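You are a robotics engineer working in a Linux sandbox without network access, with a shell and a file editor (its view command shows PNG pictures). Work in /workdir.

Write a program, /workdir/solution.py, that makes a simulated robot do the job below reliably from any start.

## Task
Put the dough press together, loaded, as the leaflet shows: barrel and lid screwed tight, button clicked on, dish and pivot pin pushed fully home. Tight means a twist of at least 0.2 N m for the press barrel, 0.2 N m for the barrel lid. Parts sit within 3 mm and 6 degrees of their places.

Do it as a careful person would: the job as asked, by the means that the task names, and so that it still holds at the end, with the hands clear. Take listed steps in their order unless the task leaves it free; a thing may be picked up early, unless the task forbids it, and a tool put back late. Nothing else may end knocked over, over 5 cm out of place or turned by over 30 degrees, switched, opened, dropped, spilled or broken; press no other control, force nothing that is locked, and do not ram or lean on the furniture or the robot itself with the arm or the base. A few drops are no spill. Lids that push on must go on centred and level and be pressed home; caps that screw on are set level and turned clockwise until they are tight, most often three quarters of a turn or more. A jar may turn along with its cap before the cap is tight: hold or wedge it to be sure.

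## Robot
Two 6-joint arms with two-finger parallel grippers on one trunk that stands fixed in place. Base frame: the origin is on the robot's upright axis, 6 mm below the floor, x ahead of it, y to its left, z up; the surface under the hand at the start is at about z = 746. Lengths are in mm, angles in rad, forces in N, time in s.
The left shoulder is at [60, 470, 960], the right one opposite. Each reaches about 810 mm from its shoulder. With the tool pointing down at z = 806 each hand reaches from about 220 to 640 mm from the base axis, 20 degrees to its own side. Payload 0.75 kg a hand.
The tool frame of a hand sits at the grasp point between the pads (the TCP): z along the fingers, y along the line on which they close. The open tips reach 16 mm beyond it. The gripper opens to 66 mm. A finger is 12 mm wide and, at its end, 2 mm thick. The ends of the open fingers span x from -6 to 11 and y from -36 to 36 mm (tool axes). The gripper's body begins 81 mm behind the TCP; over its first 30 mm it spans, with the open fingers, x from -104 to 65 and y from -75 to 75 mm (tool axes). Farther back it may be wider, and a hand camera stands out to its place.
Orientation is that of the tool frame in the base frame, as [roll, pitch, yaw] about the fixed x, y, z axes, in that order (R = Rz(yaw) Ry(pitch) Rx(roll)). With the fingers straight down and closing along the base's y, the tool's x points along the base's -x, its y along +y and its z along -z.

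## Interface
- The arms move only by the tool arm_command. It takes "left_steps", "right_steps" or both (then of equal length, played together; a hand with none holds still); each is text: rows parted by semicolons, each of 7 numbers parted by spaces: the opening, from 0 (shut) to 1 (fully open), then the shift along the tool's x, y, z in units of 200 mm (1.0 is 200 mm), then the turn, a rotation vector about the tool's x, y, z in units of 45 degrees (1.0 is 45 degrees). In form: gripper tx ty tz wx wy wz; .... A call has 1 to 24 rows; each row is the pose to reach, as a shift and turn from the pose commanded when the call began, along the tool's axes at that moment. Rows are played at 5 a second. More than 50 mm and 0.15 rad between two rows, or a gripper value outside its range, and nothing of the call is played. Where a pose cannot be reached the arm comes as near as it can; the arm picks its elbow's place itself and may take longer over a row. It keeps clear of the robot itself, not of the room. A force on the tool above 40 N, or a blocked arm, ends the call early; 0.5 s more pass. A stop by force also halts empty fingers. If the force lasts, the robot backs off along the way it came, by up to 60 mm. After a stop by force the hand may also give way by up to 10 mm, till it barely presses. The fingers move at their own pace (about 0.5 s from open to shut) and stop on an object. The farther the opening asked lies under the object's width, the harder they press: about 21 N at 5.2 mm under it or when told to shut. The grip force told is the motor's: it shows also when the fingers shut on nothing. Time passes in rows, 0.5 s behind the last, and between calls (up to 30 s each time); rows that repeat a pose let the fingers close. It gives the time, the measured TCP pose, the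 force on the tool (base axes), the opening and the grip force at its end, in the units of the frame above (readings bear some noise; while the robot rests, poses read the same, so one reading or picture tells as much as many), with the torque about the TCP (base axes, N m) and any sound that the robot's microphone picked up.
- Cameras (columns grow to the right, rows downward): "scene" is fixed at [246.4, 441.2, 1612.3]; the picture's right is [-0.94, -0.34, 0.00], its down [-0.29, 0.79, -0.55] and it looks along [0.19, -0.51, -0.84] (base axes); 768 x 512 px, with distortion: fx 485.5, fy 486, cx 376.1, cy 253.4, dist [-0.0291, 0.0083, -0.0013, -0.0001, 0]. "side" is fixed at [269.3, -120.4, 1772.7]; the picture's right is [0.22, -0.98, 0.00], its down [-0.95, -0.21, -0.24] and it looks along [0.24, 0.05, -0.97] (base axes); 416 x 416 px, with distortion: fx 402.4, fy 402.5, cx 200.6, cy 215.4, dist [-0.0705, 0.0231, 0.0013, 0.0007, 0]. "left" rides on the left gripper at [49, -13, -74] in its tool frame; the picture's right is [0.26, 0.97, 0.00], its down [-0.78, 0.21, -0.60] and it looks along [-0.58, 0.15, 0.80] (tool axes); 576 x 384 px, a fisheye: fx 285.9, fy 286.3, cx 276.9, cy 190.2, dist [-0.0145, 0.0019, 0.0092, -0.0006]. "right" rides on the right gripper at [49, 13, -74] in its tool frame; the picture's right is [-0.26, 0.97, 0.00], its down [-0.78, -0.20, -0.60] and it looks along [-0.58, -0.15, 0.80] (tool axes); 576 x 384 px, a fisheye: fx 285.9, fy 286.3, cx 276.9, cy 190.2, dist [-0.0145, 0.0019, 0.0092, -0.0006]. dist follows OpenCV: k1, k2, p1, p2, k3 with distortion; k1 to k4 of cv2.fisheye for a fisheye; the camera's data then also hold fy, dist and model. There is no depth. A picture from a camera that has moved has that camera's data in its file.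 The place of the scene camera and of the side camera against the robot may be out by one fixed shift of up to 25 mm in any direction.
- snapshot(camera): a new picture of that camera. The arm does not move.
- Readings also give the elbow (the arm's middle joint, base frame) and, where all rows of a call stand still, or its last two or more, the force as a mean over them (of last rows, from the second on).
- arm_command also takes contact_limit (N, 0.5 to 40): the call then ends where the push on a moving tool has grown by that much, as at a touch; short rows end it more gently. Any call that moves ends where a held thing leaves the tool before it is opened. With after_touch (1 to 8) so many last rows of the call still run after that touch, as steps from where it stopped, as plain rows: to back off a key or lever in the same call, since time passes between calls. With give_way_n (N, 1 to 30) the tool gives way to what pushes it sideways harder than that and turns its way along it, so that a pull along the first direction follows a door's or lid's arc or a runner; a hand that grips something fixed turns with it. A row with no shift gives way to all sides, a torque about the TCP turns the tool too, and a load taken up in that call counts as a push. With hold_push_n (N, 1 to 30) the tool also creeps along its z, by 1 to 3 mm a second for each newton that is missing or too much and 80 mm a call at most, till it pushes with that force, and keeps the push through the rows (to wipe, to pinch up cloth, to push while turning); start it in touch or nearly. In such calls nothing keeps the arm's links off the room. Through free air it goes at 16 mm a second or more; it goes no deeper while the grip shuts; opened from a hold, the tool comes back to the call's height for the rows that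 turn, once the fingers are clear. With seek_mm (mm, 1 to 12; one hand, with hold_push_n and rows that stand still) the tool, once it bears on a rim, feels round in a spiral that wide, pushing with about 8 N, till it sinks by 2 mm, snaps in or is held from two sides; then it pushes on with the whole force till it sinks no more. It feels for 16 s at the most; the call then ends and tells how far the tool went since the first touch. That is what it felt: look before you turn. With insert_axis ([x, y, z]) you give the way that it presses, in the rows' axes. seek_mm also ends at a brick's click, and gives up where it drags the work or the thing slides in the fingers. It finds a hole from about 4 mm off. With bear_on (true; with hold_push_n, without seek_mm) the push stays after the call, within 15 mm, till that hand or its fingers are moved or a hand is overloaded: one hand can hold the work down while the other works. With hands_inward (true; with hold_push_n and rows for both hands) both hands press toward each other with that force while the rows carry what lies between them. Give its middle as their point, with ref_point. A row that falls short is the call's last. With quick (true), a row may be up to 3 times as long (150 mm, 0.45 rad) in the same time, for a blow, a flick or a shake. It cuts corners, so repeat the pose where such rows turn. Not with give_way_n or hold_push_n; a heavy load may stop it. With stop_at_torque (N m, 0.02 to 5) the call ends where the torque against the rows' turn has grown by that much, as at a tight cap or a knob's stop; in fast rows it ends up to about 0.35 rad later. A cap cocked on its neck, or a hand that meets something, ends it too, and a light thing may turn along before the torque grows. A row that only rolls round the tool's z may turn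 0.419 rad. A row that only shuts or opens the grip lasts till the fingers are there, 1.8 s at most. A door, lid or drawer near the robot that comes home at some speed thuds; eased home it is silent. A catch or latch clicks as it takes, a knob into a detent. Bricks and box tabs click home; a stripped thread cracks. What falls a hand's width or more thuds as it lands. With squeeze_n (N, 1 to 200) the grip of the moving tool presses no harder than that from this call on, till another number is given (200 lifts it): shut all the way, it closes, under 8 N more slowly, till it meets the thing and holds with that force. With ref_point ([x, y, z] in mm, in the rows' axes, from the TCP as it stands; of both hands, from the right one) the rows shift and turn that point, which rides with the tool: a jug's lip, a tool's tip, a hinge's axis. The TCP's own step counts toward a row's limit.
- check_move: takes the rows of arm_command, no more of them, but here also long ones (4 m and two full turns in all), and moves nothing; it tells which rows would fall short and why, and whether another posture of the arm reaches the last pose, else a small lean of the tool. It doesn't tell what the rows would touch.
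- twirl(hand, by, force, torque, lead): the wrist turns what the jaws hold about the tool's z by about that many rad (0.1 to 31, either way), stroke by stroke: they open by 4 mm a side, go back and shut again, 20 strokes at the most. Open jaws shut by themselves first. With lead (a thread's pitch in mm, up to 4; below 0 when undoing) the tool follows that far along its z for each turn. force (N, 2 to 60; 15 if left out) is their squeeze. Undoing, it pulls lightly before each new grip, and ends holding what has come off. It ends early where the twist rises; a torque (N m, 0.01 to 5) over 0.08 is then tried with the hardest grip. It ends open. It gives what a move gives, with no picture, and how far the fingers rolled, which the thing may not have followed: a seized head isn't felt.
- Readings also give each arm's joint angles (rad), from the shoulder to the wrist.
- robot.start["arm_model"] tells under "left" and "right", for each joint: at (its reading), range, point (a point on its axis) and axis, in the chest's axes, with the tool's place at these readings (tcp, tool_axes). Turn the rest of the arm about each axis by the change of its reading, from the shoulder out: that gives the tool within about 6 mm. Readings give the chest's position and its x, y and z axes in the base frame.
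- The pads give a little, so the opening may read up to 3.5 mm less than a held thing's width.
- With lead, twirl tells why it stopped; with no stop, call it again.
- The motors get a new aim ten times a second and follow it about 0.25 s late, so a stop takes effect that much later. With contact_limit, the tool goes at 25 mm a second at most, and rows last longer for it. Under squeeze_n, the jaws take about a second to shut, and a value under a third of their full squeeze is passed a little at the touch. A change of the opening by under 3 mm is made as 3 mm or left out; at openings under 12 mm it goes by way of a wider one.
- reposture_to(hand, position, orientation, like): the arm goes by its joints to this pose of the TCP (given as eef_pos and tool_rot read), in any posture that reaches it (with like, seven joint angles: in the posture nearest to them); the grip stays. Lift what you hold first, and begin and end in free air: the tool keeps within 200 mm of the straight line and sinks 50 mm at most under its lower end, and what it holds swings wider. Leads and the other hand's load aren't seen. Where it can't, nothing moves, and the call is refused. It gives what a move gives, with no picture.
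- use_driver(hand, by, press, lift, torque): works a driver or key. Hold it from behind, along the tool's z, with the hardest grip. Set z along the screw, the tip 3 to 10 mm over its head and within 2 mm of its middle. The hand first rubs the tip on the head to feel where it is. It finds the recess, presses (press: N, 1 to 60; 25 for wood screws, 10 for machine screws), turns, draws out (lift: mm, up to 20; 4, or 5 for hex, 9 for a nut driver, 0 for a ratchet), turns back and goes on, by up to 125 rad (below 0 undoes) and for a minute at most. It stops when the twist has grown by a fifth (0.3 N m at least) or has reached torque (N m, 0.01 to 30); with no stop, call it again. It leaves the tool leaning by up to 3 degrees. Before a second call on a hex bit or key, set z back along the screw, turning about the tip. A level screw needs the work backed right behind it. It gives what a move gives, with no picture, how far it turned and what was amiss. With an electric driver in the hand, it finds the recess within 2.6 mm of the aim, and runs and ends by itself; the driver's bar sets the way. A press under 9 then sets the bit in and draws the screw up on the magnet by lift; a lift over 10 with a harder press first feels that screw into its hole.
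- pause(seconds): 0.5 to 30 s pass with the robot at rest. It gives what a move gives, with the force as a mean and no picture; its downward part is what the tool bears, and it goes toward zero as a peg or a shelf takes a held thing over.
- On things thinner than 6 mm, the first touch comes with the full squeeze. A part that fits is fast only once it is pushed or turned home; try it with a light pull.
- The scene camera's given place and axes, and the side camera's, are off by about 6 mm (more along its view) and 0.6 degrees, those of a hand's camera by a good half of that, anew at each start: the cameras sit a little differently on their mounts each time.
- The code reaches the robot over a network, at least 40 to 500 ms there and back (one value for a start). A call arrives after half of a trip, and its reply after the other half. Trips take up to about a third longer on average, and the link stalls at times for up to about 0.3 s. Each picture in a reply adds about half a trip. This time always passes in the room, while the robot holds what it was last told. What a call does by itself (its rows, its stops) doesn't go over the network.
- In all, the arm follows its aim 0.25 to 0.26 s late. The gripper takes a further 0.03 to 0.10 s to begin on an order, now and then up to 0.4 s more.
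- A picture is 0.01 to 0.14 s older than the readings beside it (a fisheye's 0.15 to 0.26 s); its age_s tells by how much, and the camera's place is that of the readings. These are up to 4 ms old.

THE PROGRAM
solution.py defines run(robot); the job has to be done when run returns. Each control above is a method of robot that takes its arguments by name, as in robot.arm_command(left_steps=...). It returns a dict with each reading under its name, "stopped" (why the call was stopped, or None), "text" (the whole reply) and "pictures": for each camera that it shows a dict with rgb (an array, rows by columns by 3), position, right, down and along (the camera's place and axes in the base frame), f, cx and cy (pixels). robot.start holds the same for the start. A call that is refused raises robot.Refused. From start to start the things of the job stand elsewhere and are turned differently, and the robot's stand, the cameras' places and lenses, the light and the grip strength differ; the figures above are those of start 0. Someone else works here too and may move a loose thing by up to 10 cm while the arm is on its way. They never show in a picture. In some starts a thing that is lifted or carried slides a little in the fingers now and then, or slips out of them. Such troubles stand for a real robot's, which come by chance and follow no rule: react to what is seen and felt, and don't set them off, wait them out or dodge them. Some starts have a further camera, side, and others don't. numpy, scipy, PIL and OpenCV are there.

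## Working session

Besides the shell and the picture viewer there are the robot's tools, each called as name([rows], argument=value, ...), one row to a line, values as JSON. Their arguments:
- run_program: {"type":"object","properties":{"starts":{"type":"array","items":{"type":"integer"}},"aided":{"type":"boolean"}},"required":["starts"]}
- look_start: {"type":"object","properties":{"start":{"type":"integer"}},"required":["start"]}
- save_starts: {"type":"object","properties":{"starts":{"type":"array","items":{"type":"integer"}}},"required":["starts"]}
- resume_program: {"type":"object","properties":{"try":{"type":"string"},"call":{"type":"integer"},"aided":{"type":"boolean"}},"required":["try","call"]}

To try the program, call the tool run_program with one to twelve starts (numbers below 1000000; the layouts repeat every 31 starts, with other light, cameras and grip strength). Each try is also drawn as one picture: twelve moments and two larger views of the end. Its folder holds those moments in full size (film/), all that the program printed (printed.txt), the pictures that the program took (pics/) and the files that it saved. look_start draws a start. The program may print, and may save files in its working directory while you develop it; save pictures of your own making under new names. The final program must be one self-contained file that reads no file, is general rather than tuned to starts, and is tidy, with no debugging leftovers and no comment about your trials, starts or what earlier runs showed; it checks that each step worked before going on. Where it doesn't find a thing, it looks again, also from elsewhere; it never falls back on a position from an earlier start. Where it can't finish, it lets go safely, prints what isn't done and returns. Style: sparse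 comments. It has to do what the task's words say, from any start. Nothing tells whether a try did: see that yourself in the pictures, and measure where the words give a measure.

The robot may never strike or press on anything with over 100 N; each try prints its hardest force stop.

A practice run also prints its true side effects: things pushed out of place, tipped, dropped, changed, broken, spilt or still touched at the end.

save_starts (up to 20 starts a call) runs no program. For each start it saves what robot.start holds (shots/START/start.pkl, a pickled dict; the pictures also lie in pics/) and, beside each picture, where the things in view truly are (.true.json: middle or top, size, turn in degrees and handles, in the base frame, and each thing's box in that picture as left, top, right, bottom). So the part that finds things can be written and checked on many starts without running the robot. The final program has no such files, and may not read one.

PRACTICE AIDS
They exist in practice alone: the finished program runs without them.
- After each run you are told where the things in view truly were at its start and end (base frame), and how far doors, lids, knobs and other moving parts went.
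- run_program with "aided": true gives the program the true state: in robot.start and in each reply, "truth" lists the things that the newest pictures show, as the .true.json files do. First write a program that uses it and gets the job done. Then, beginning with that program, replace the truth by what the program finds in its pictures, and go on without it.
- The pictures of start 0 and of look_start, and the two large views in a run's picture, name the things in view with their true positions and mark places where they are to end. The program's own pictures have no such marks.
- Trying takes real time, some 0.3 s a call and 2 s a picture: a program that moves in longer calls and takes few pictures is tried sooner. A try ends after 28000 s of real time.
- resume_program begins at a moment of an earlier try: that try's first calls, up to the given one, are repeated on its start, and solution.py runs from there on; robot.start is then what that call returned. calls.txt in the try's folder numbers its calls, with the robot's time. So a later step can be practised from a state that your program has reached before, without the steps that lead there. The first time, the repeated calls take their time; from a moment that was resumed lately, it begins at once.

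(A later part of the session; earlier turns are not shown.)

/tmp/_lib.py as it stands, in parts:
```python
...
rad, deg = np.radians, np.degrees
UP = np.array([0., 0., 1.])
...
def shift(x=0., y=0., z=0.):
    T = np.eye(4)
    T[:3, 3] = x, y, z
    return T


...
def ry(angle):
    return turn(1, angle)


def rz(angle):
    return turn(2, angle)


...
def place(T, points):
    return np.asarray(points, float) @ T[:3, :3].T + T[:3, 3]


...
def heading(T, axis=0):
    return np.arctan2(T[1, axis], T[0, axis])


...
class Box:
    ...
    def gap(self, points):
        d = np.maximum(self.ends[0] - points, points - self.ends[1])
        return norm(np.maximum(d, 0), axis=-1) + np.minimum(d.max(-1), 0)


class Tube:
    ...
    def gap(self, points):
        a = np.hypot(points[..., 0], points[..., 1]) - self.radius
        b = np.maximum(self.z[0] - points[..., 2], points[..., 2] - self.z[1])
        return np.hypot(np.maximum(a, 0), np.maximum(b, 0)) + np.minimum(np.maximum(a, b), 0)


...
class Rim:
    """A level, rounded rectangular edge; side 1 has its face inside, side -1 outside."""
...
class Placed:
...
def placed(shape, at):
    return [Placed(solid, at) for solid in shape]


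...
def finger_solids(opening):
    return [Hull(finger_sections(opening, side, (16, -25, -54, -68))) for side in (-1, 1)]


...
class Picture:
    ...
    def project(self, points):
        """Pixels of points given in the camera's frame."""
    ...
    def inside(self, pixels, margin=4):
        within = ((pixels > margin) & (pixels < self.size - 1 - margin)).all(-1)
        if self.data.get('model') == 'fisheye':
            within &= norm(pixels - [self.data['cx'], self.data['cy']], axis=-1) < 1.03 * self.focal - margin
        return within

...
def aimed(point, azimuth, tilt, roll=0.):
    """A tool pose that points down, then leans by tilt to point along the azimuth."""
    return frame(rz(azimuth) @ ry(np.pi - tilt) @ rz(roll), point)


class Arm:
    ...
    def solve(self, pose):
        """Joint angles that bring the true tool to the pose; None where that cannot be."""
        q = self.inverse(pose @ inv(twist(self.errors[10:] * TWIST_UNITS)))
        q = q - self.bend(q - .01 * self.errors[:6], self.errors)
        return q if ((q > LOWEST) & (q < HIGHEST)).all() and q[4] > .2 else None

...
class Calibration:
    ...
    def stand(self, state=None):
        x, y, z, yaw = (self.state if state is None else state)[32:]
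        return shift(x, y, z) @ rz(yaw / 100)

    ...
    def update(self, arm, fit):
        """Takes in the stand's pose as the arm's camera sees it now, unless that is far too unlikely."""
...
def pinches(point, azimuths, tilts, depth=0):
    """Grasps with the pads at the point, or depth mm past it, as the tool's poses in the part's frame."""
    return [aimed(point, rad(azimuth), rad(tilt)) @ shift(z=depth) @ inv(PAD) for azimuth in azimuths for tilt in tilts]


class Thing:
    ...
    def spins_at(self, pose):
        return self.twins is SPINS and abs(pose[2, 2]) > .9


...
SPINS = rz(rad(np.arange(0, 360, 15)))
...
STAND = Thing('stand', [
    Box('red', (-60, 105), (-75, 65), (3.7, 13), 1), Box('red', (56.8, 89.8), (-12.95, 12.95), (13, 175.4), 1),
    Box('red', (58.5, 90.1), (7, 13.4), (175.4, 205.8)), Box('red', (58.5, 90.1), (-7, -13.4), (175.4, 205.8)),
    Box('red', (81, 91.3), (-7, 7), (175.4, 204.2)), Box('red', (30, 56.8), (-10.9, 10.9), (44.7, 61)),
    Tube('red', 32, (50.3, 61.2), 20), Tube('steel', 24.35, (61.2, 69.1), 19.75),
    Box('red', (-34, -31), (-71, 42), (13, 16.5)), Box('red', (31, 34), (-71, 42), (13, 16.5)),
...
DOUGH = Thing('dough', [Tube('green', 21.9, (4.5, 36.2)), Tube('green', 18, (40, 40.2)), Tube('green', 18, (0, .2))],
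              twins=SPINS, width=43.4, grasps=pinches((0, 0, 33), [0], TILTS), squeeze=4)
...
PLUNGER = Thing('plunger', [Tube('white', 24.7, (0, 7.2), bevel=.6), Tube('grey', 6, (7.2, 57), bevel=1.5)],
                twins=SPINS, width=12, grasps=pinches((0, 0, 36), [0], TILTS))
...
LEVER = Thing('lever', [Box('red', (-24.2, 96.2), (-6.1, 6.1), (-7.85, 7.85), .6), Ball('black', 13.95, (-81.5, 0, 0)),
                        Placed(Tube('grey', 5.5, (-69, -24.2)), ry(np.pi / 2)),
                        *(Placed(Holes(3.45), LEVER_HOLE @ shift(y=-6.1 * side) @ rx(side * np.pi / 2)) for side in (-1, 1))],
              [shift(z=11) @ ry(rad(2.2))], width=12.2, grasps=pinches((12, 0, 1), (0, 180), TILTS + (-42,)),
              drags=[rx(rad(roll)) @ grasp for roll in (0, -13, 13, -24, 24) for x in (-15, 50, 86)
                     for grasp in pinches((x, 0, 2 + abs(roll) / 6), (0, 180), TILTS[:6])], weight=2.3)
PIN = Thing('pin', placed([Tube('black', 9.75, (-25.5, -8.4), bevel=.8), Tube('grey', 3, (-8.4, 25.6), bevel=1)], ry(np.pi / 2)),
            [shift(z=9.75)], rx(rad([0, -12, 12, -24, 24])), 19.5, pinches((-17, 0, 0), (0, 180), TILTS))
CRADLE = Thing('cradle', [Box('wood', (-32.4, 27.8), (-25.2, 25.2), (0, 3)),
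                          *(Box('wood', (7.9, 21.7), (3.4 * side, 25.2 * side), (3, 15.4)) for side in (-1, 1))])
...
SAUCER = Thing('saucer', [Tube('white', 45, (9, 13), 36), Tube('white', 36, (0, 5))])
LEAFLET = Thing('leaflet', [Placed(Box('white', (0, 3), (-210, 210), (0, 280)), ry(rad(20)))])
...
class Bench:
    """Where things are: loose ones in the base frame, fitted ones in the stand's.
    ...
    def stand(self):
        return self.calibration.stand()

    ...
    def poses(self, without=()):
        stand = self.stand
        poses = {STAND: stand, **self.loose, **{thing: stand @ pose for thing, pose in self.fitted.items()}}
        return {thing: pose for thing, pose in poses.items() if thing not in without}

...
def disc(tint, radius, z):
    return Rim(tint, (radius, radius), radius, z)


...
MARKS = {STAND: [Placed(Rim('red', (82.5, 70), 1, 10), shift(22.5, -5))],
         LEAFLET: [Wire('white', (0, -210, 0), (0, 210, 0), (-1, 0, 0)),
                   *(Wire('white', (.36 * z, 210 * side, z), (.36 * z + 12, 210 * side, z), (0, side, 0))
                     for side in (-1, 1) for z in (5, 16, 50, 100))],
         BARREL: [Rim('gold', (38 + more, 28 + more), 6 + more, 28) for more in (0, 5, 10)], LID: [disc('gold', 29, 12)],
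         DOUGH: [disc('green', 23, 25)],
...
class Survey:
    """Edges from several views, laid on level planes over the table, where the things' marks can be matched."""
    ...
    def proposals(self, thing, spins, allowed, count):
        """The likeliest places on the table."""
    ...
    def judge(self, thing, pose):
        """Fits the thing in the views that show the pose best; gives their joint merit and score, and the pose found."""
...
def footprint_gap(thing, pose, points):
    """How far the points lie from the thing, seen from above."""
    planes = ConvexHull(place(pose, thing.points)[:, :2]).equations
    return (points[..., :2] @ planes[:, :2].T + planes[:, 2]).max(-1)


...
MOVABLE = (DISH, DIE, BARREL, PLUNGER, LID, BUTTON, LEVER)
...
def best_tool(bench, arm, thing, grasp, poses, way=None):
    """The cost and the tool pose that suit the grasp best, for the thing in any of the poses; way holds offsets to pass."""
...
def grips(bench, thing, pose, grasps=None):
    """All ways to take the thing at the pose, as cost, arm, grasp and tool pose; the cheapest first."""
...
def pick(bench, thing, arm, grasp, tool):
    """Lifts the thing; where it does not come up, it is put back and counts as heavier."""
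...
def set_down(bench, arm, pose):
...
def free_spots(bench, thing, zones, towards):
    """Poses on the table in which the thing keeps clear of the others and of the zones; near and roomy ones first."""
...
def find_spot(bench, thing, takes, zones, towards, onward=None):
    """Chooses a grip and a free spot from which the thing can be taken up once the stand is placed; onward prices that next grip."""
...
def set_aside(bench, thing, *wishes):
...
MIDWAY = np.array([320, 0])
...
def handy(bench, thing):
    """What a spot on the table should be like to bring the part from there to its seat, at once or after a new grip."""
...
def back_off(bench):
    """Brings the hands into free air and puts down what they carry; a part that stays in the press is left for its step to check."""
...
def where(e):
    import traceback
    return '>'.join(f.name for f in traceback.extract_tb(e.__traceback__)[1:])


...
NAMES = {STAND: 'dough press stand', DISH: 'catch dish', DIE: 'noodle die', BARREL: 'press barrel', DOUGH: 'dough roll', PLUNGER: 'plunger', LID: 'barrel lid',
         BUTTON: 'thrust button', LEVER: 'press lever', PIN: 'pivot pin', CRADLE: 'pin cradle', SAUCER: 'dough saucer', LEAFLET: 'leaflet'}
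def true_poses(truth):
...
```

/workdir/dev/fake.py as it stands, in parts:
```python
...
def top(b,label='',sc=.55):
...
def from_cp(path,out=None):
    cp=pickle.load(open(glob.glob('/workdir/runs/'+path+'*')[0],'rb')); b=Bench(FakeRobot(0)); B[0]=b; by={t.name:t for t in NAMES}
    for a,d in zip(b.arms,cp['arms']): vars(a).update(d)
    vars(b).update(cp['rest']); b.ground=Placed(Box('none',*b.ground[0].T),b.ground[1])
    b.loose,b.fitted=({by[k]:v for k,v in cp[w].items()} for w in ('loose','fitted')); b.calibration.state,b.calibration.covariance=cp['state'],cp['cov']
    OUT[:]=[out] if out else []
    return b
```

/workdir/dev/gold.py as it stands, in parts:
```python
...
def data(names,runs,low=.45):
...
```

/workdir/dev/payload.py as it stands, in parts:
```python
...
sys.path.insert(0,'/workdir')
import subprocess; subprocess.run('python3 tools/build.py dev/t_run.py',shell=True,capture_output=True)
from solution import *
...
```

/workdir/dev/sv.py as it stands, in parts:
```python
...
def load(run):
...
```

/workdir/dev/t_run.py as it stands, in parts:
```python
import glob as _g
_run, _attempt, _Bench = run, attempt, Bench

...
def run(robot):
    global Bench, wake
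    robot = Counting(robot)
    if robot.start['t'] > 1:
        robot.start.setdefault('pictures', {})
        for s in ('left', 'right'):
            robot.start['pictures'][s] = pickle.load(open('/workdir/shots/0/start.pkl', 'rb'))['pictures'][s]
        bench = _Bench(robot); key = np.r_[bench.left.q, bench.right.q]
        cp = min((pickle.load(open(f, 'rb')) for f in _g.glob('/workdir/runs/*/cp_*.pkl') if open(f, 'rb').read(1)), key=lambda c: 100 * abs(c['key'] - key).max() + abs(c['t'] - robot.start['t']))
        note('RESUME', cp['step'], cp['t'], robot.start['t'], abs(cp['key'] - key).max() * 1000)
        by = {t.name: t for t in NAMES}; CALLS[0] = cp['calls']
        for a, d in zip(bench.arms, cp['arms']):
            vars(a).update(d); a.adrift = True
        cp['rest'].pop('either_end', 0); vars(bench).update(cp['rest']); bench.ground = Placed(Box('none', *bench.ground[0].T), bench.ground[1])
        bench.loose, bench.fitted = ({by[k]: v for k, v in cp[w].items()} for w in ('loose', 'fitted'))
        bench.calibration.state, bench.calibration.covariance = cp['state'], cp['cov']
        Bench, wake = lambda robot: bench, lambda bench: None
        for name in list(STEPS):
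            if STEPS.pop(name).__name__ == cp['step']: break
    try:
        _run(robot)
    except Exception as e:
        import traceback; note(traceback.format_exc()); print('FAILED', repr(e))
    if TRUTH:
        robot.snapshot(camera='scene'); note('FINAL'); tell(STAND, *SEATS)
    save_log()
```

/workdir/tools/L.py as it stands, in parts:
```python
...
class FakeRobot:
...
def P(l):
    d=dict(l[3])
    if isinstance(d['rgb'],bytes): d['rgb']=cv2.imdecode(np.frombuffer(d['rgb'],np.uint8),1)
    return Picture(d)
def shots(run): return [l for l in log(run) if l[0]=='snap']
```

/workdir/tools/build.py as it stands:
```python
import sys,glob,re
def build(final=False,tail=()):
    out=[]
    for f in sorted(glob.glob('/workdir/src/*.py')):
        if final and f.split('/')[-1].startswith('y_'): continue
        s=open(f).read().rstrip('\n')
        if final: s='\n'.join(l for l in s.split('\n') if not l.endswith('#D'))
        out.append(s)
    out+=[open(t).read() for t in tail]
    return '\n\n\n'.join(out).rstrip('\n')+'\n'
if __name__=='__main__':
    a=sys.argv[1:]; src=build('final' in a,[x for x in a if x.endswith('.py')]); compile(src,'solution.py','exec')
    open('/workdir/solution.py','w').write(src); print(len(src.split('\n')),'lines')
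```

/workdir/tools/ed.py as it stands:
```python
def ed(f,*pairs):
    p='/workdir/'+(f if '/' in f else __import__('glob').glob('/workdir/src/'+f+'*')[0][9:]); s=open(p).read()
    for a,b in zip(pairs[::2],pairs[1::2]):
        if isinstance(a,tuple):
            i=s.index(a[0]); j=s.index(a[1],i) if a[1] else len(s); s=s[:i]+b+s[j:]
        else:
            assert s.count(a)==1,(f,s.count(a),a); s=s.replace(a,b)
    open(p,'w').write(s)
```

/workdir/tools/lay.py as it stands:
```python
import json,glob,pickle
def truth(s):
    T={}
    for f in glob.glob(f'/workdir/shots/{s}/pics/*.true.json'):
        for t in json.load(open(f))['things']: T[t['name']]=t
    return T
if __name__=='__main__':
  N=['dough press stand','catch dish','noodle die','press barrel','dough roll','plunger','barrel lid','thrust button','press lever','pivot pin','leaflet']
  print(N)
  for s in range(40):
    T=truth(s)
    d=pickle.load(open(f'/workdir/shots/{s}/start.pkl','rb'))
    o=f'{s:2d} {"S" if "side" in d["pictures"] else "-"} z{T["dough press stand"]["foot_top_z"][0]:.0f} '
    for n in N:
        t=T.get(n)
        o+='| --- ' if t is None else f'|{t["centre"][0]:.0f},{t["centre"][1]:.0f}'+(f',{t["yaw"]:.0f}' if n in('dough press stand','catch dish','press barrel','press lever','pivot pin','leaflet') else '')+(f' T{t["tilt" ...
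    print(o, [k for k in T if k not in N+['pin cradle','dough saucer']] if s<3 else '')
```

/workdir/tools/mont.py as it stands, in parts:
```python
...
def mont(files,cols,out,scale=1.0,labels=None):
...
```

```bash
cd /workdir; grep -n "rests\|proposals\|MARKS" src/*.py | cut -c1-190; cat dev/fake.py; ls dev
```

```text
src/g_parts.py:9:    """rests are its poses on the table, the usual one first; twins are the turns that leave it the same.
src/g_parts.py:14:    def __init__(self, name, shape, rests=(np.eye(4),), twins=(np.eye(4),), width=0., grasps=(), drags=(), squeeze=200, weight=0):
src/g_parts.py:15:        self.name, self.shape, self.rests, self.twins, self.weight = name, shape, rests, twins, weight
src/ia_survey.py:8:MARKS = {STAND: [Placed(Rim('red', (82.5, 70), 1, 10), shift(22.5, -5))],
src/ia_survey.py:58:    def proposals(self, thing, spins, allowed, count):
src/ia_survey.py:60:        scores = np.array([self.match(placed(MARKS[thing], spin)) for spin in spins])
src/ia_survey.py:91:        view, middle = View(bench, arm), MARKS[STAND][0].at
src/ia_survey.py:93:                   for pose in Survey([view], bench.table).proposals(STAND, HEADINGS[:36], True, 2) for spin in SPINS[::6]),
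src/ia_survey.py:106:    usual = SPINS[:1] if thing.spins_at(thing.rests[0]) else HEADINGS[:36:2]
src/ia_survey.py:108:    rests = {CRADLE: SPINS[::6], DOUGH: [ON_SAUCER]}.get(thing, thing.rests[:2])
src/ia_survey.py:109:    return [pose @ rest for pose in survey.proposals(thing, spins, allowed, 4 - len(rests) // 2) for rest in rests]
src/ia_survey.py:148:        bench.loose[LEAFLET], = survey.proposals(LEAFLET, rz(rad(np.arange(-24, 24, 1.5))), behind, 1)
src/ia_survey.py:149:    for thing in MARKS:
src/j_handling.py:95:    """Advances the held part till its tip is enough mm short of where the tool pose puts it, or rests nearer than inside.
src/j_handling.py:180:    for pose in (SPINS[:1] if thing.spins_at(thing.rests[0]) else SPINS[::2]) @ thing.rests[0]:
src/m_run.py:48:    """Lowers what the hand still holds straight down till it rests, and lets go."""
src/y_debug.py:69:            out[thing] = ground @ extra @ (IN_CRADLE if thing is PIN else thing.rests[0])
import sys; sys.path.insert(0,'/workdir/tools')
import L
from L import *
CLOCK=[0.]
def _send(self,orders,**o):
    last=self.order
    for q in orders:
        d=untwist(inv(self.links(last)[-1])@self.links(q)[-1]); CLOCK[0]+=.2*max(1,np.ceil(norm(d[:3])/47),np.ceil(norm(d[3:])/.145)); last=q
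    CLOCK[0]+=.8
    self.order=orders[-1]; self.q=self.aim; self.torque=.5*(not WRONG[0])
    if self.opening: self.width=self.opening
    elif not self.held:
        p=(self.tool()@PAD)[:3,3][None]; P=B[0].poses([PLUNGER,DOUGH]*(LID in B[0].fitted))
        t=min((t for t in P if t.width),key=lambda t:t.gap(P[t],p)); self.width=t.width if t.gap(P[t],p)<5 else 0
def _restart(self,q): self.q=self.aim=self.order=q
class FF:
    score=merit=1.;count=100
class FV:
    def __init__(s,bench,arm): s.bench,s.arm=bench,arm; CLOCK[0]+=.8; PICS[0]+=1; WRONG[0]&=not bench.wrong_ends
    camera=np.eye(4)
    def find(s,shape,pose,*a,**k): f=FF(); f.world=f.pose=pose; return f
    def find_press(s,*a,**k): return s.find(0,s.bench.stand)
    def find_held(s,*a,**k): return FF()
B=[None]; PICS=[0]; WRONG=[False]
Arm.send=_send; Arm.restart=_restart; L.View=FV; Calibration.update=lambda *a:True
def fake(n,out=None):
    b=Bench(FakeRobot(n%31)); B[0]=b; CLOCK[0]=0; PICS[0]=0; WRONG[0]=n%2==1
    P=true_poses(truth(n%31)); r=np.random.default_rng(n)
    if LEAFLET not in P: P[LEAFLET]=LEAF[n%31] if n%31 in LEAF else shift(max(place(p,t.points)[:,0].max() for t,p in P.items())+22,P[STAND][1,3],P[STAND][2,3])
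    if n>30:
        for _ in range(200):
            S=shift(*r.uniform(-70,70,2))@P[STAND]
            if min(footprint_gap(STAND,S,place(p,t.points)).min() for t,p in P.items() if t is not STAND)>10: P[STAND]=S; break
    if n>61:
        P={t:shift(*r.normal(size=2)*2)@p for t,p in true_poses(truth(n%31)).items()}|{LEAFLET:P[LEAFLET]}; g=shift(*r.normal(size=2)*6); P={t:g@p for t,p in P.items()}
        P[BARREL]=P[BARREL]@(FLIP if r.random()<.5 else np.eye(4))
    b.calibration=Calibration(b.arms,P.pop(STAND))
    if n>61:
        for a in b.arms: a.errors[:6]=r.normal(size=6)*[1,.5,.5,3,3,3]
    b.loose=P; b.ground=ground_of(b)
    OUT[:]=[out] if out else []
    return b
LEAF=pickle.load(open('/workdir/dev/leaf.pkl','rb'))
def top(b,label='',sc=.55):
    im=np.full((int(620*sc),int(1000*sc),3),255,np.uint8); f=lambda P:np.c_[(520-P[:,1])*sc,(790-P[:,0])*sc].astype(np.int32)
    g=np.array([(x,y,0) for x in range(170,790,10) for y in range(-480,520,10)])
    for u in f(g[b.ground.gap(g)<0]): cv2.circle(im,tuple(int(v) for v in u),3,(230,230,230),-1)
    for t,p in b.poses().items():
        P=f(place(p,t.points)); cv2.polylines(im,[cv2.convexHull(P)],True,(0,0,200) if t is STAND else (0,0,0),1); cv2.putText(im,t.name[:3],tuple(int(v) for v in P.mean(0)-[10,0]),0,.35,(200,0,0))
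    cv2.polylines(im,[cv2.convexHull(f(place(b.stand,COLUMN.points)))],True,(0,0,200),1)
    for a in b.arms:
        cv2.polylines(im,[f(np.array([T[:3,3] for T in a.links(a.q)]))],False,(0,150,0),1)
    cv2.putText(im,label,(5,12),0,.45,(0,0,0)); return im
_jab=Arm.jab
def jab(s,by,rows): _jab(s,by,rows); s.heard+='snap'
Arm.jab=jab
def from_cp(path,out=None):
    cp=pickle.load(open(glob.glob('/workdir/runs/'+path+'*')[0],'rb')); b=Bench(FakeRobot(0)); B[0]=b; by={t.name:t for t in NAMES}
    for a,d in zip(b.arms,cp['arms']): vars(a).update(d)
    vars(b).update(cp['rest']); b.ground=Placed(Box('none',*b.ground[0].T),b.ground[1])
    b.loose,b.fitted=({by[k]:v for k,v in cp[w].items()} for w in ('loose','fitted')); b.calibration.state,b.calibration.covariance=cp['state'],cp['cov']
    OUT[:]=[out] if out else []
    return b
__pycache__
body.py
buttons.py
catches.py
dent.py
dough.py
dough3.py
dough4.py
dough5.py
doughs.py
doughs2.py
drops.py
e1.py
e2.py
e3.py
edge0.py
fake.py
finals.py
fit_err.py
fit_finger.py
fit_parts.py
fit_stand.py
fric.py
gold.py
helds.py
holds.py
judge.py
knocks.py
leaf.pkl
lev.py
levers.py
lifts.py
lint.py
map_goal.py
mounts.py
mounts2.py
movers.py
old_shapes.py
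payload.py
pins.py
plan_all.py
r60.py
refit.py
reseen.py
resurvey.py
roll.py
sag.py
seens.py
selfhit.py
shifted.py
shoves.py
stand0.pkl
stiff.py
strokes.sh
sv.py
t1.py
t2.py
t3.py
t_asm.py
t_body.py
t_but.py
t_detect.py
t_drag.py
t_drop.py
t_fault.py
t_fault2.py
t_id.py
t_leaf.py
t_parts.py
t_run.py
t_search.py
t_stand.py
t_survey.py
unwrap.py
vis0.py
vis_seat.py
wedge.py
wedge2.py
wedge3.py
x.py
```

```bash
cd /workdir; cat src/y_debug.py | sed -n 1,81p
```

```text
import pickle, time
LOG = []
np.set_printoptions(precision=2, suppress=True, linewidth=200)
OUT = []
MERITS = []
TRUTH = {}


def save_log():
    pictures = [l for l in LOG if l[0] == 'snap']
    for l in pictures:
        if not isinstance(l[3]['rgb'], bytes):
            l[3]['rgb'] = cv2.imencode('.jpg', l[3]['rgb'], [cv2.IMWRITE_JPEG_QUALITY, 97, cv2.IMWRITE_JPEG_SAMPLING_FACTOR, 0x111111])[1].tobytes()
    pickle.dump(LOG, open('log.pkl', 'wb'))


def sound(reply):
    return ' '.join(l for l in reply['text'].split('\n') if not l.startswith(('left', 'right', 'chest', 't:', 'stops so')))


def note(*words):
    if OUT:
        print(CALLS[0], *(f'{w:.2f}' if isinstance(w, float) else w for w in words), file=OUT[0], flush=True)


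CALLS = [0]


def where(e):
    import traceback
    return '>'.join(f.name for f in traceback.extract_tb(e.__traceback__)[1:])


class Counting:
    def __init__(self, robot):
        self.robot, self.start, self.Refused = robot, robot.start, robot.Refused
        self.keep(robot.start)
        OUT.append(open('out.txt', 'w'))

    def keep(self, reply):
        TRUTH.update({t['name']: t for t in reply.get('truth', [])})
        return reply

    def __getattr__(self, name):
        def call(**words):
            CALLS[0] += 1
            return self.keep(getattr(self.robot, name)(**words))
        return call


def record(fit):
    o = fit.outline
    good = (abs(fit.miss) < 1.2) & (fit.trust > .08) if hasattr(fit, 'miss') and len(fit.miss) == len(o.pixels) else np.zeros(len(o.pixels), bool)
    return dict(pixels=o.pixels.astype(np.float32), crease=o.kind == 'crease', good=good, pose=fit.pose, score=fit.score)


NAMES = {STAND: 'dough press stand', DISH: 'catch dish', DIE: 'noodle die', BARREL: 'press barrel', DOUGH: 'dough roll', PLUNGER: 'plunger', LID: 'barrel lid',
         BUTTON: 'thrust button', LEVER: 'press lever', PIN: 'pivot pin', CRADLE: 'pin cradle', SAUCER: 'dough saucer', LEAFLET: 'leaflet'}


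def true_poses(truth):
    z = truth['dough press stand']['foot_top_z'][0]
    out = {}
    for thing, name in NAMES.items():
        t = truth.get('pivot pin' if thing is CRADLE else name)
        if t:
            ground = shift(*t['centre'][:2], z) @ rz(rad(t['yaw']))
            extra = {STAND: shift(-22.5, 5), PIN: rz(np.pi / 2), CRADLE: rz(np.pi / 2), DOUGH: shift(z=5), LEAFLET: rz(np.pi / 2) @ shift(-96)}.get(thing, np.eye(4))
            out[thing] = ground @ extra @ (IN_CRADLE if thing is PIN else thing.rests[0])
    return out


def tell(*things):
    if 'dough press stand' in TRUTH:
        S = true_poses(TRUTH)[STAND]
        for thing in [t for t in things if NAMES[t] in TRUTH]:
            t = TRUTH[NAMES[thing]]
            if thing is STAND:
                note('TRUE stand', S[:3, 3], t['yaw'], 'tilt', t['tilt'])
            else:
                note('TRUE', thing.name, place(inv(S), t['centre']).round(1), 'yaw', round(deg(wrap(rad(t['yaw']) - heading(S)))), 'tilt', t['tilt'], np.array(t['foot_top_z']) - S[2, 3])
```

```bash
cd /workdir; cat dev/resurvey.py | head -30; cat > dev/lying.py <<'E'
import sys,re; sys.path.insert(0,'/workdir/tools')
from L import *
run='082_start166'; S=shots(run)
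cp=pickle.load(open(f'/workdir/runs/{run}/cp_359_load_dough.pkl','rb')); b=Bench(FakeRobot(0)); by={t.name:t for t in NAMES}
for a,d in zip(b.arms,cp['arms']): vars(a).update(d)
b.loose,b.fitted=({by[k]:v for k,v in cp[w].items()} for w in ('loose','fitted')); b.calibration.state=cp['state']; b.loose.pop(PLUNGER)
class RV(View):
    camera=None
    def __init__(s,l): s.bench=b; s.arm=getattr(b,l[1]); s.picture=P(l); s.camera=l[7]; s.hand=[(finger_solids(l[5]),inv(l[6]))]; s.fits=[]; s.n=l[2]
txt=open(f'/workdir/runs/{run}/out.txt').read()
T=[int(m[1]) for m in re.finditer(r'(\d+) TROUBLE',txt)][1:]; E=[min(int(m[1]) for m in re.finditer(r'(\d+) LOCATE',txt) if int(m[1])>t) for t in T[:-1]]
SV=[]
for t,e in zip(T,E):
    V=[RV(l) for l in S if t<l[2]<=e][4:]; SV.append(Survey(V,b.table,[(b.press,b.stand)]))
tr=S[-1][9]['plunger']
if __name__=='__main__':
    print(tr,[len(s.views) for s in SV]); c=np.array(tr['centre'],float); I=[]
    for v in SV[0].views+SV[2].views:
        u=v.picture.project(place(inv(v.camera),c))
        if v.picture.inside(u,35): I.append(cv2.resize(v.picture.data['rgb'][int(u[1])-35:int(u[1])+35,int(u[0])-35:int(u[0])+35,::-1],None,fx=2,fy=2))
    mont(I[:18],6,'/workdir/v/m.png')
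E
python3 dev/lying.py
```

```text
"""resurvey.py GLOB [things]: repeats each logged survey offline without any known place"""
import sys,re; sys.path.insert(0,'/workdir/tools')
import L
from L import *
from show import load,rgb
from multiprocessing import Pool
import types
class OV(View):
    camera=None
    def __init__(s,b,l):
        s.bench,s.picture,s.camera,s.fits=b,Picture({**l[3],'rgb':rgb(l)}),l[7],[]
        s.arm=types.SimpleNamespace(held=None); s.hand=[(finger_solids(l[5]),inv(l[6]))]
def one(d):
    r=d.split('/')[-1]; S=load(r); t=open(d+'/out.txt').read(); out=[]; by={x.name:x for x in NAMES}
    ends=[i for i,l in enumerate(S) if re.search(rf'^{l[2]} LOCATE',t,re.M) and not any(re.search(rf'^{m[2]} +(LOCATE|fit)',t,re.M) for m in S[i-3:i])]
    for e in ends:
        i=e-1
        while not re.search(rf'^{S[i][2]} +fit',t,re.M): i-=1
        b=Bench(FakeRobot(0)); b.calibration=Calibration(b.arms,S[i][7]@S[i][8][0]['pose']); sv=Survey([OV(b,l) for l in S[i+1:e+1]],b.table,[(b.press,b.stand)])
        T=S[e][9]; g=b.stand[:3,3]-true_poses(T)[STAND][:3,3]; o=[]
        for th in [by[n] for n in sys.argv[2:]]:
            c=np.array(T[NAMES[th]]['centre'])+g
            if c[2]>b.table+45: continue
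            F=sorted((sv.judge(th,p) for p in candidates(b,sv,th)),key=first,reverse=True); ok=[norm(place(f[2],th.middle)-c)<12 for f in F]
            good=[f for f,k in zip(F,ok) if k]; bad=[f for f,k in zip(F,ok) if not k]
            o.append(f"{th.name[:3]}{'' if ok[0] else '!!'} {good[0][1] if good else 0:.2f}/{max([f[1] for f in bad]+[0]):.2f}")
            if good: b.loose[th]=good[0][2]
        out.append(f'@{S[e][2]} '+' '.join(o))
    print(r,' | '.join(out),flush=True)
with Pool(2) as p: p.map(one,sorted(glob.glob('/workdir/runs/'+sys.argv[1])),1)
{'name': 'plunger', 'centre': [524.0, 1.0, 752.0], 'size': [49.0, 49.0, 57.0], 'yaw': 104.0, 'tilt': 112, 'foot_top_z': [710.0, 794.0]} [11, 12, 12, 11, 11]/workdir/dev/lying.py:4: DeprecationWarning: Pickle, copy, and deepcopy support will be removed from itertools in Python 3.14.
  cp=pickle.load(open(f'/workdir/runs/{run}/cp_359_load_dough.pkl','rb')); b=Bench(FakeRobot(0)); by={t.name:t for t in NAMES}
```

View /workdir/v/m.png

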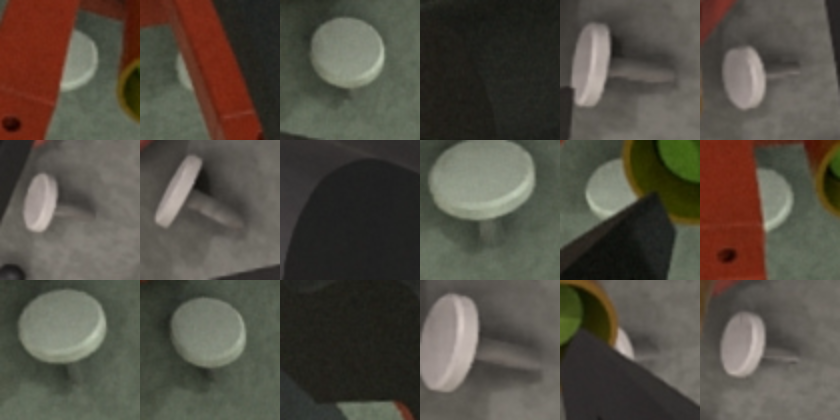

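```bash
cd /workdir; cat > dev/x.py <<'E'
import warnings; warnings.simplefilter('ignore')
import sys; sys.path.insert(0,'/workdir/dev')
from lying import *
c=np.array(tr['centre'],float)+b.stand[:3,3]-true_poses(S[-1][9])[STAND][:3,3]; print(c)
LY=shift(z=25.4)@ry(rad(111.3))
for name,marks,spins in (('usual',MARKS[PLUNGER],SPINS[:1]),('d20',[disc('white',20,24)],SPINS[:1]),('d16,20,24',[disc('white',r,24) for r in (14,19,24)],SPINS[:1]),('oval',[Rim('white',(r,25),r-1,24) for r in (10,15,20)],SPINS[:12])):
    MARKS[PLUNGER]=marks; out=[]
    for sv in SV:
        allowed=np.min([footprint_gap(*each,sv.GRID) for each in b.poses().items()],0)>6
        out.append([int(norm((p[:3,3]-c)[:2])) for p in sv.proposals(PLUNGER,spins,allowed,4)])
    print(name,out)
MARKS[PLUNGER]=[disc('white',r,24) for r in (14,19,24)]
for sv in SV:
    t=time.time(); allowed=np.min([footprint_gap(*each,sv.GRID) for each in b.poses().items()],0)>6
    F=sorted((sv.judge(PLUNGER,p@r) for p in sv.proposals(PLUNGER,SPINS[:1],allowed,2) for r in SPINS[::2]@LY),key=first,reverse=True)
    print('%.0fs'%(time.time()-t),[(round(f[0],2),round(f[1],2),int(norm(place(f[2],PLUNGER.middle)-c)),int(deg(heading(f[2],2)))) for f in F[:5]].__repr__().replace('np.float64',''))
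E
python3 dev/x.py
```

```text
[523.16  -0.51 753.08]
usual [[333, 334, 337, 331], [499, 481, 520, 540], [343, 12, 351, 379], [332, 333, 398, 203], [442, 459, 398, 497]]
d20 [[510, 330, 490, 332], [510, 492, 341, 336], [19, 514, 495, 428], [512, 330, 332, 494], [514, 331, 278, 183]]
d16,20,24 [[510, 330, 492, 24], [510, 494, 278, 490], [19, 514, 495, 368], [515, 21, 330, 494], [514, 183, 439, 280]]
oval [[505, 507, 23, 619], [334, 334, 502, 505], [21, 181, 501, 576], [579, 23, 559, 606], [21, 435, 179, 453]]
3s [((0.22), (0.37), 497, 4), ((0.2), (0.3), 491, -156), ((0.18), (0.25), 319, 0), ((0.18), (0.28), 490, -154), ((0.18), (0.26), 319, -4)]
3s [((0.21), (0.34), 466, 135), ((0.21), (0.33), 466, 135), ((0.21), (0.31), 465, 133), ((0.2), (0.3), 523, -26), ((0.2), (0.35), 481, 166)]
3s [((0.6), (0.88), 2, 38), ((0.6), (0.88), 2, 38), ((0.6), (0.88), 2, 37), ((0.6), (0.88), 2, 37), ((0.56), (0.81), 3, 34)]
3s [((0.56), (0.84), 1, 35), ((0.56), (0.84), 1, 35), ((0.56), (0.84), 1, 36), ((0.53), (0.8), 1, 35), ((0.31), (0.49), 45, -110)]
3s [((0.23), (0.45), 218, -63), ((0.23), (0.43), 182, 71), ((0.21), (0.38), 161, 130), ((0.21), (0.38), 155, 169), ((0.2), (0.41), 159, 148)]
```

```bash
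cd /workdir; cat > dev/x.py <<'E'
import warnings; warnings.simplefilter('ignore')
import sys; sys.path.insert(0,'/workdir/dev')
from lying import *
c=np.array(tr['centre'],float)+b.stand[:3,3]-true_poses(S[-1][9])[STAND][:3,3]; g=cp['rest']['ground']; b.ground=Placed(Box('none',*g[0].T),g[1]); print(g[0])
for name,marks,spins in (('usual',MARKS[PLUNGER],SPINS[:1]),('d20',[disc('white',20,24)],SPINS[:1]),('d16,20,24',[disc('white',r,24) for r in (14,19,24)],SPINS[:1]),('oval',[Rim('white',(r,25),r-1,24) for r in (10,15,20)],SPINS[:12])):
    MARKS[PLUNGER]=marks; out=[]
    for sv in SV:
        allowed=(np.min([footprint_gap(*each,sv.GRID) for each in b.poses().items()],0)>6)&(b.ground.gap(sv.GRID)<10)
        out.append([int(norm((p[:3,3]-c)[:2])) for p in sv.proposals(PLUNGER,spins,allowed,4)])
    print(name,out)
E
python3 dev/x.py
```

```text
[[  244.22  -341.67 -9999.  ]
 [  760.3    310.52  9999.  ]]
usual [[245, 207, 236, 267], [203, 221, 269, 243], [12, 201, 225, 396], [203, 236, 224, 245], [224, 236, 243, 228]]
d20 [[280, 30, 223, 159], [278, 169, 209, 23], [19, 181, 228, 232], [280, 20, 183, 223], [278, 183, 19, 221]]
d16,20,24 [[24, 280, 223, 159], [278, 21, 172, 206], [19, 183, 228, 232], [21, 185, 280, 223], [183, 280, 21, 221]]
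oval [[23, 280, 187, 227], [21, 172, 280, 155], [21, 181, 164, 226], [23, 179, 125, 280], [21, 179, 278, 225]]
```

```bash
cd /workdir; mkdir -p keep/src_082; cp src/*.py keep/src_082/; python3 - <<'E'
import sys; sys.path.insert(0,'tools')
from ed import ed
ed('g_', """IN_CRADLE, ON_SAUCER =""", """TOPPLED = {PLUNGER: shift(z=25.4) @ ry(rad(111.3)), DOUGH: shift(-20, 0, 21.9) @ ry(np.pi / 2)}
IN_CRADLE, ON_SAUCER =""")
ed('ia_', """HEADINGS = rz(""", """TOPPLED_MARKS = {PLUNGER: [Rim('white', (half, 25), half - 1, 24) for half in (10, 15, 20)], DOUGH: MARKS[DOUGH]}
HEADINGS = rz(""",
"def proposals(self, thing, spins", "def proposals(self, marks, spins",
"placed(MARKS[thing], spin)", "placed(marks, spin)",
".proposals(STAND, ", ".proposals(MARKS[STAND], ",
".proposals(LEAFLET, ", ".proposals(MARKS[LEAFLET], ",
("def candidates(", "def look_closely"), '''def candidates(bench, survey, thing):
    """Lists of poses in which the thing may lie, away from the things that are known: first as usual, then toppled."""
    allowed = np.min([footprint_gap(*each, survey.GRID) for each in bench.poses([SAUCER] * (thing is DOUGH)).items()], 0) > 6
    usual = SPINS[:1] if thing.spins_at(thing.rests[0]) else HEADINGS[:36:2]
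    spins = {LEVER: HEADINGS, PIN: SPINS[::2], CRADLE: SPINS[:6]}.get(thing, usual)
    rests = {CRADLE: SPINS[::6], DOUGH: [ON_SAUCER]}.get(thing, thing.rests[:2])
    yield [pose @ rest for pose in survey.proposals(MARKS[thing], spins, allowed, 4 - len(rests) // 2) for rest in rests]
    if thing in TOPPLED and bench.ground:
        spots = survey.proposals(TOPPLED_MARKS[thing], SPINS[:12], allowed & (bench.ground.gap(survey.GRID) < 10), 3)
        yield [pose @ spin @ TOPPLED[thing] for pose in spots for spin in SPINS[::2]]


''',
"""    if not finds or finds[0][1] < .7:
        finds += [survey.judge(thing, pose) for pose in candidates(bench, survey, thing)]
""", """    for poses in candidates(bench, survey, thing):
        if all(score < .7 for _, score, _ in finds):
            finds += [survey.judge(thing, pose) for pose in poses]
""")
ed('k_', """def fetch(bench, thing):""", '''def stand_up(bench, thing):
    """Sets a toppled part on its rim, from where it falls upright; where the hand cannot tilt that far, lays it nearer."""
    pose, takes = bench.loose[thing], []
    on_rim = shift(22) @ ry(rad(28)) @ shift(-22)
    for spin, tilt in itertools.product(SPINS[::12], range(50, 121, 10)):
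        grasps = pinches((0, 0, 42 if thing is PLUNGER else 24), [deg(heading(spin))], [tilt * spin[0, 0]])
        takes += [(cost + extra, arm, rest @ grasp, rest, tool) for cost, arm, grasp, tool in grips(bench, thing, pose, grasps)
                  for rest, extra in [(on_rim, 0) if tilt < 85 else (TOPPLED[thing], 15)]]
    (_, arm, grasp, rest, tool), spot = find_spot(bench, thing, sorted(takes, key=first), [], (320, np.sign(pose[1, 3]) * 180))
    pick(bench, thing, arm, inv(rest) @ grasp, tool)
    set_down(bench, arm, spot @ rest)
    if rest is on_rim:
        bench.loose[thing] = spot


def fetch(bench, thing):''',
"""    for patience in (4, 8, 16, 99, 99):
""", """    for patience in (4, 8, 16, 99, 99):
        if thing in TOPPLED and not thing.spins_at(bench.loose[thing]):
            stand_up(bench, thing)
            continue
""")
E
cat > dev/toppled.py <<'E'
import warnings; warnings.simplefilter('ignore')
import sys; sys.path.insert(0,'/workdir/dev')
from fake import *
import io,traceback
from multiprocessing import Pool
BEFORE={PLUNGER:'load_dough',DOUGH:'screw_barrel_on'}; STEP={PLUNGER:insert_plunger,DOUGH:load_dough}
RUNS=sorted(d.split('/')[-1] for g in ('060*','061*','074*') for d in glob.glob('/workdir/runs/'+g))
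def one(n):
    r=np.random.default_rng(n); thing=list(BEFORE)[n%2]; run=RUNS[r.integers(len(RUNS))]
    o=io.StringIO(); b=from_cp(run+'/cp_*_'+BEFORE[thing],o); WRONG[0]=False
    for a in b.arms: a.q=a.aim=a.order=a.solve(aimed((340,-440*a.sign,1060),0,0))
    for _ in range(300):
        an=r.uniform(0,7); d=r.uniform(20,140)*np.array([np.cos(an),np.sin(an)]); p=shift(*b.loose[thing][:2,3]+d,b.table)@rz(r.uniform(0,6.3))@TOPPLED[thing]; P=place(p,thing.points)
        if min(footprint_gap(t,q,P).min() for t,q in b.poses([thing]).items())>3 and P[:,0].min()>190 and b.ground.gap(P).max()<30: break
    b.loose[thing]=p; t=time.time(); im=top(b,f'{n} {thing.name}')
    try:
        for k in range(2):
            try: STEP[thing](b); res='ok'+'+'*k; break
            except Trouble as e:
                if k==1: raise
                back_off(b); b.whim=next(b.whims)
    except Trouble as e: res=str(e)+' @'+where(e)
    print(n,thing.name,p[:2,3].round(),int(deg(heading(p,2))),res,'%.0fs'%(time.time()-t),[l.split()[-1] for l in o.getvalue().split('\n') if 'ASIDE' in l],flush=True)
    return None if res[:2]=='ok' else im
A=[int(a) for a in sys.argv[1:]]
with Pool(2) as p: I=p.map(one,A,1)
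I=[i for i in I if i is not None]; print(len(I),'of',len(A),'failed')
if I: mont(I[:9],3,'/workdir/v/m.png')
E
time python3 dev/toppled.py $(seq 0 23)
```

```text
1 dough [392. 371.] -61 ok 1s ['0.72']
2 plunger [464. -85.] -122 ok 1s ['2.36']
0 plunger [407. -81.] 5 ok 3s ['15.04', '1.44']
3 dough [442. 300.] 155 ok 2s ['1.82']
4 plunger [ 440. -290.] 133 ok 2s ['1.27']
5 dough [528. 237.] 103 ok 1s ['0.67']
6 plunger [382. 163.] 135 ok 2s ['3.51']
7 dough [593. 176.] 81 ok 2s ['0.83']
9 dough [544. 231.] -73 ok 2s ['1.52']
10 plunger [ 412. -121.] -111 ok 2s ['2.47']
11 dough [311. 267.] 10 ok 1s ['0.74']
12 plunger [335. 149.] 64 ok 2s ['1.26']
13 dough [657. 205.] 94 ok 2s ['1.30']
8 plunger [ 389. -155.] -75 no place to move the plunger to @insert_plunger>lower>fetch>stand_up>find_spot 11s []
15 dough [406. 310.] -7 ok 1s ['0.71']
16 plunger [ 431. -130.] 125 ok 5s ['15.93', '3.70']
17 dough [450. 135.] 5 ok 2s ['1.11']
18 plunger [ 287. -211.] -32 ok 2s ['1.41']
14 plunger [ 477. -230.] -84 no place to move the plunger to @insert_plunger>lower>fetch>stand_up>find_spot 12s []
19 dough [489. 390.] -78 ok 1s ['0.72']
21 dough [331. 232.] 32 ok 1s ['0.74']
22 plunger [450. -75.] -124 ok 2s ['2.40']
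23 dough [433. 165.] 72 ok 1s ['0.68']
20 plunger [ 316. -302.] -171 no way to bring the plunger to its place @insert_plunger>lower>fetch 19s ['15.07', '15.05', '15.05', '15.05', '15.05', '15.05', '15.05', '15.05', '15.05', '15.05']
3 of 24 failed
real	0m48.645s
user	1m20.765s
sys	0m0.212s
```

View /workdir/v/m.png

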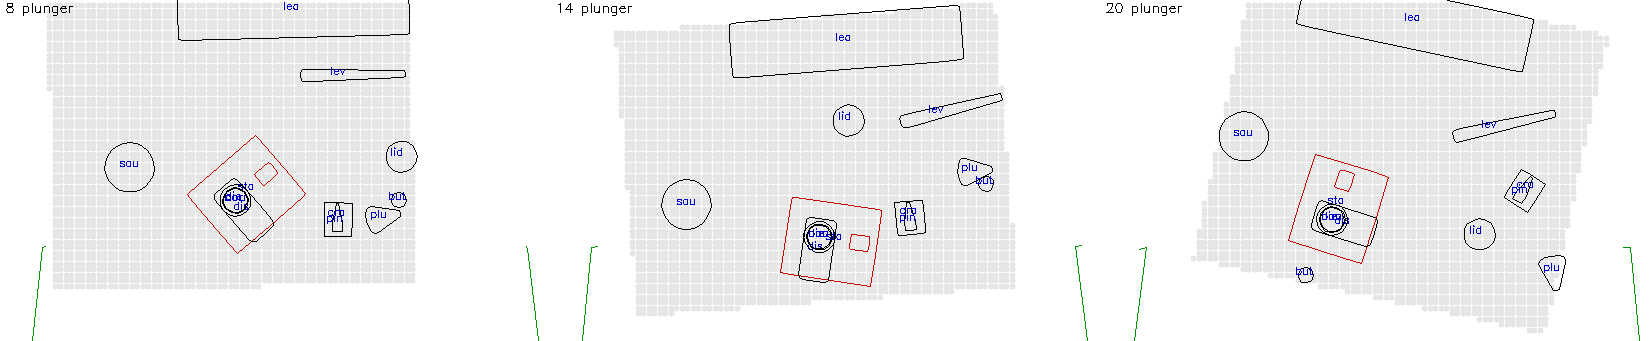

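```bash
cd /workdir; python3 - <<'E'
import sys; sys.path.insert(0,'tools')
from ed import ed
ed('k_', ("def stand_up(", "def fetch(bench, thing):"), '''def stand_up(bench, thing):
    """Sets a toppled part on its rim, from where it falls upright; where the hand cannot tilt to it, it only lays it elsewhere."""
    def takes(pose, tilts=(50, 60, 70, 80)):
        return grips(bench, thing, pose, pinches(point, [0], tilts) + pinches(point, [180], np.negative(tilts)))

    pose, point, on_rim = bench.loose[thing], UP * (42 if thing is PLUNGER else 24), shift(22) @ ry(rad(28)) @ shift(-22)
    for other, at in bench.poses([thing, *bench.fitted]).items():
        if other in MOVABLE and footprint_gap(other, at, place(pose, point)) < 35:
            set_aside(bench, other, *handy(bench, other))
    slanted = [(cost, arm, on_rim @ grasp, tool) for cost, arm, grasp, tool in takes(pose)]
    for _, arm, grasp, tool in [] if slanted else takes(pose, (95, 110, 120))[:2]:
        for goal in (spot @ spin @ TOPPLED[thing] for spot in free_spots(bench, thing, [], MIDWAY) for spin in SPINS[::3]):
            if best_tool(bench, arm, thing, grasp, [goal])[0] < 4 and len(takes(goal)) > 1:
                pick(bench, thing, arm, grasp, tool)
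                return set_down(bench, arm, goal)
    (_, arm, grasp, tool), spot = find_spot(bench, thing, slanted, *handy(bench, thing))
    pick(bench, thing, arm, inv(on_rim) @ grasp, tool)
    set_down(bench, arm, spot @ on_rim)
    bench.loose[thing] = spot


''')
E
time python3 dev/toppled.py $(seq 0 99) | grep -v " ok [0-9]s"
```

```text
16 plunger [ 431. -130.] 125 no place to move the plunger to @insert_plunger>lower>fetch>stand_up>find_spot>find_spot 22s []
76 plunger [364. 252.] -99 no place to move the plunger to @insert_plunger>lower>fetch>stand_up>find_spot>find_spot 30s []
86 plunger [298. 173.] 134 no place to move the plunger to @insert_plunger>lower>fetch>stand_up>find_spot>find_spot 24s []
3 of 100 failed
real	3m5.196s
user	6m4.715s
sys	0m0.392s
```

```bash
cd /workdir; python3 - <<'E'
import sys; sys.path.insert(0,'tools')
from ed import ed
ed('k_', "np.negative(tilts)))", "np.negative(tilts[:-1])))")
s=open('dev/t_run.py').read()
if 'CPS' not in s:
    s=s.replace("_g.glob('/workdir/runs/*/cp_*.pkl')","_g.glob(CPS)").replace("_run, _attempt,","CPS = '/workdir/runs/*/cp_*.pkl'\n_run, _attempt,")
    open('dev/t_run.py','w').write(s)
E
python3 dev/toppled.py 16 76 86 0 20 8
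echo "CPS = '/workdir/runs/082_start166/cp_359*'" > dev/t_166.py
python3 tools/build.py dev/t_run.py dev/t_166.py; tail -3 solution.py; sed -n '367,372p' runs/082_start166/calls.txt | cut -c1-100
```

```text
16 plunger [ 431. -130.] 125 ok 3s ['2.81']
76 plunger [364. 252.] -99 ok 4s ['2.69']
86 plunger [298. 173.] 134 ok 3s ['2.68']
0 plunger [407. -81.] 5 ok 3s ['2.15']
20 plunger [ 316. -302.] -171 ok 3s ['2.14']
8 plunger [ 389. -155.] -75 ok 4s ['0.09', '1.44']
0 of 6 failed
2493 lines


CPS = '/workdir/runs/082_start166/cp_359*'
367 710.0 s arm_command
368 710.1 s snapshot
369 713.5 s arm_command
370 714.6 s arm_command
371 715.5 s reposture_to
372 718.7 s arm_command
```

resume_program(try="082_start166", call=369, aided=true)

```text
start 166: the program ran to its end; ended at 733 s after 12 calls; force stops 0; side effects: none; picture: runs/083_start166/film.png
truly, at the start (base frame, mm): dough press stand middle [460.0, -56.0, 839.0], turned -92.0 degrees; catch dish middle [303.0, 89.0, 745.0], turned 145.0 degrees; noodle die middle [313.0, -71.0, 744.0], turned 74.0 degrees; dough roll middle [455.0, 232.0, 761.0], turned -100.0 degrees; plunger middle [453.0, 95.0, 765.0], turned -19.0 degrees; press lever middle [602.0, -183.0, 748.0], turned -96.0 degrees; pivot pin middle [423.0, -282.0, 750.0], turned -123.0 degrees; press barrel middle [576.0, 101.0, 765.0], turned 127.0 degrees; barrel lid middle [605.0, -357.0, 746.0], turned -80.0 degrees; thrust button middle [271.0, -285.0, 745.0], turned -155.0 degrees; dough saucer middle [455.0, 232.0, 743.0], turned -100.0 degrees; pin cradle middle [420.0, -282.0, 744.0], turned -122.0 degrees
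truly, at the end (base frame, mm): dough press stand middle [396.0, -29.0, 839.0], turned -69.0 degrees; catch dish middle [372.0, -13.0, 760.0], turned -69.0 degrees; noodle die middle [392.0, -6.0, 809.0], turned 172.0 degrees; dough roll middle [393.0, -7.0, 836.0], turned -130.0 degrees; plunger middle [524.0, 1.0, 752.0], turned 104.0 degrees; press lever middle [602.0, -183.0, 748.0], turned -96.0 degrees; pivot pin middle [423.0, -282.0, 750.0], turned -123.0 degrees; press barrel middle [393.0, -6.0, 837.0], turned 68.0 degrees; barrel lid middle [605.0, -357.0, 746.0], turned -80.0 degrees; thrust button middle [271.0, -285.0, 745.0], turned -155.0 degrees; folded teal t-shirt middle [446.0, 491.0, 766.0]; folded grey t-shirt middle [441.0, 484.0, 746.0]; pin cradle middle [420.0, -282.0, 744.0], turned -122.0 degrees; pink tray middle [388.0, -603.0, 751.0], turned -88.0 degrees; blue tiffin tin middle [582.0, -500.0, 757.0], turned 2.0 degrees; dough saucer middle [455.0, 232.0, 743.0], turned -100.0 degrees
Gave up because a pose is beyond the right arm. Not done: the plunger, the lid, the button, the lever, the pin, the last look at the dish.
```

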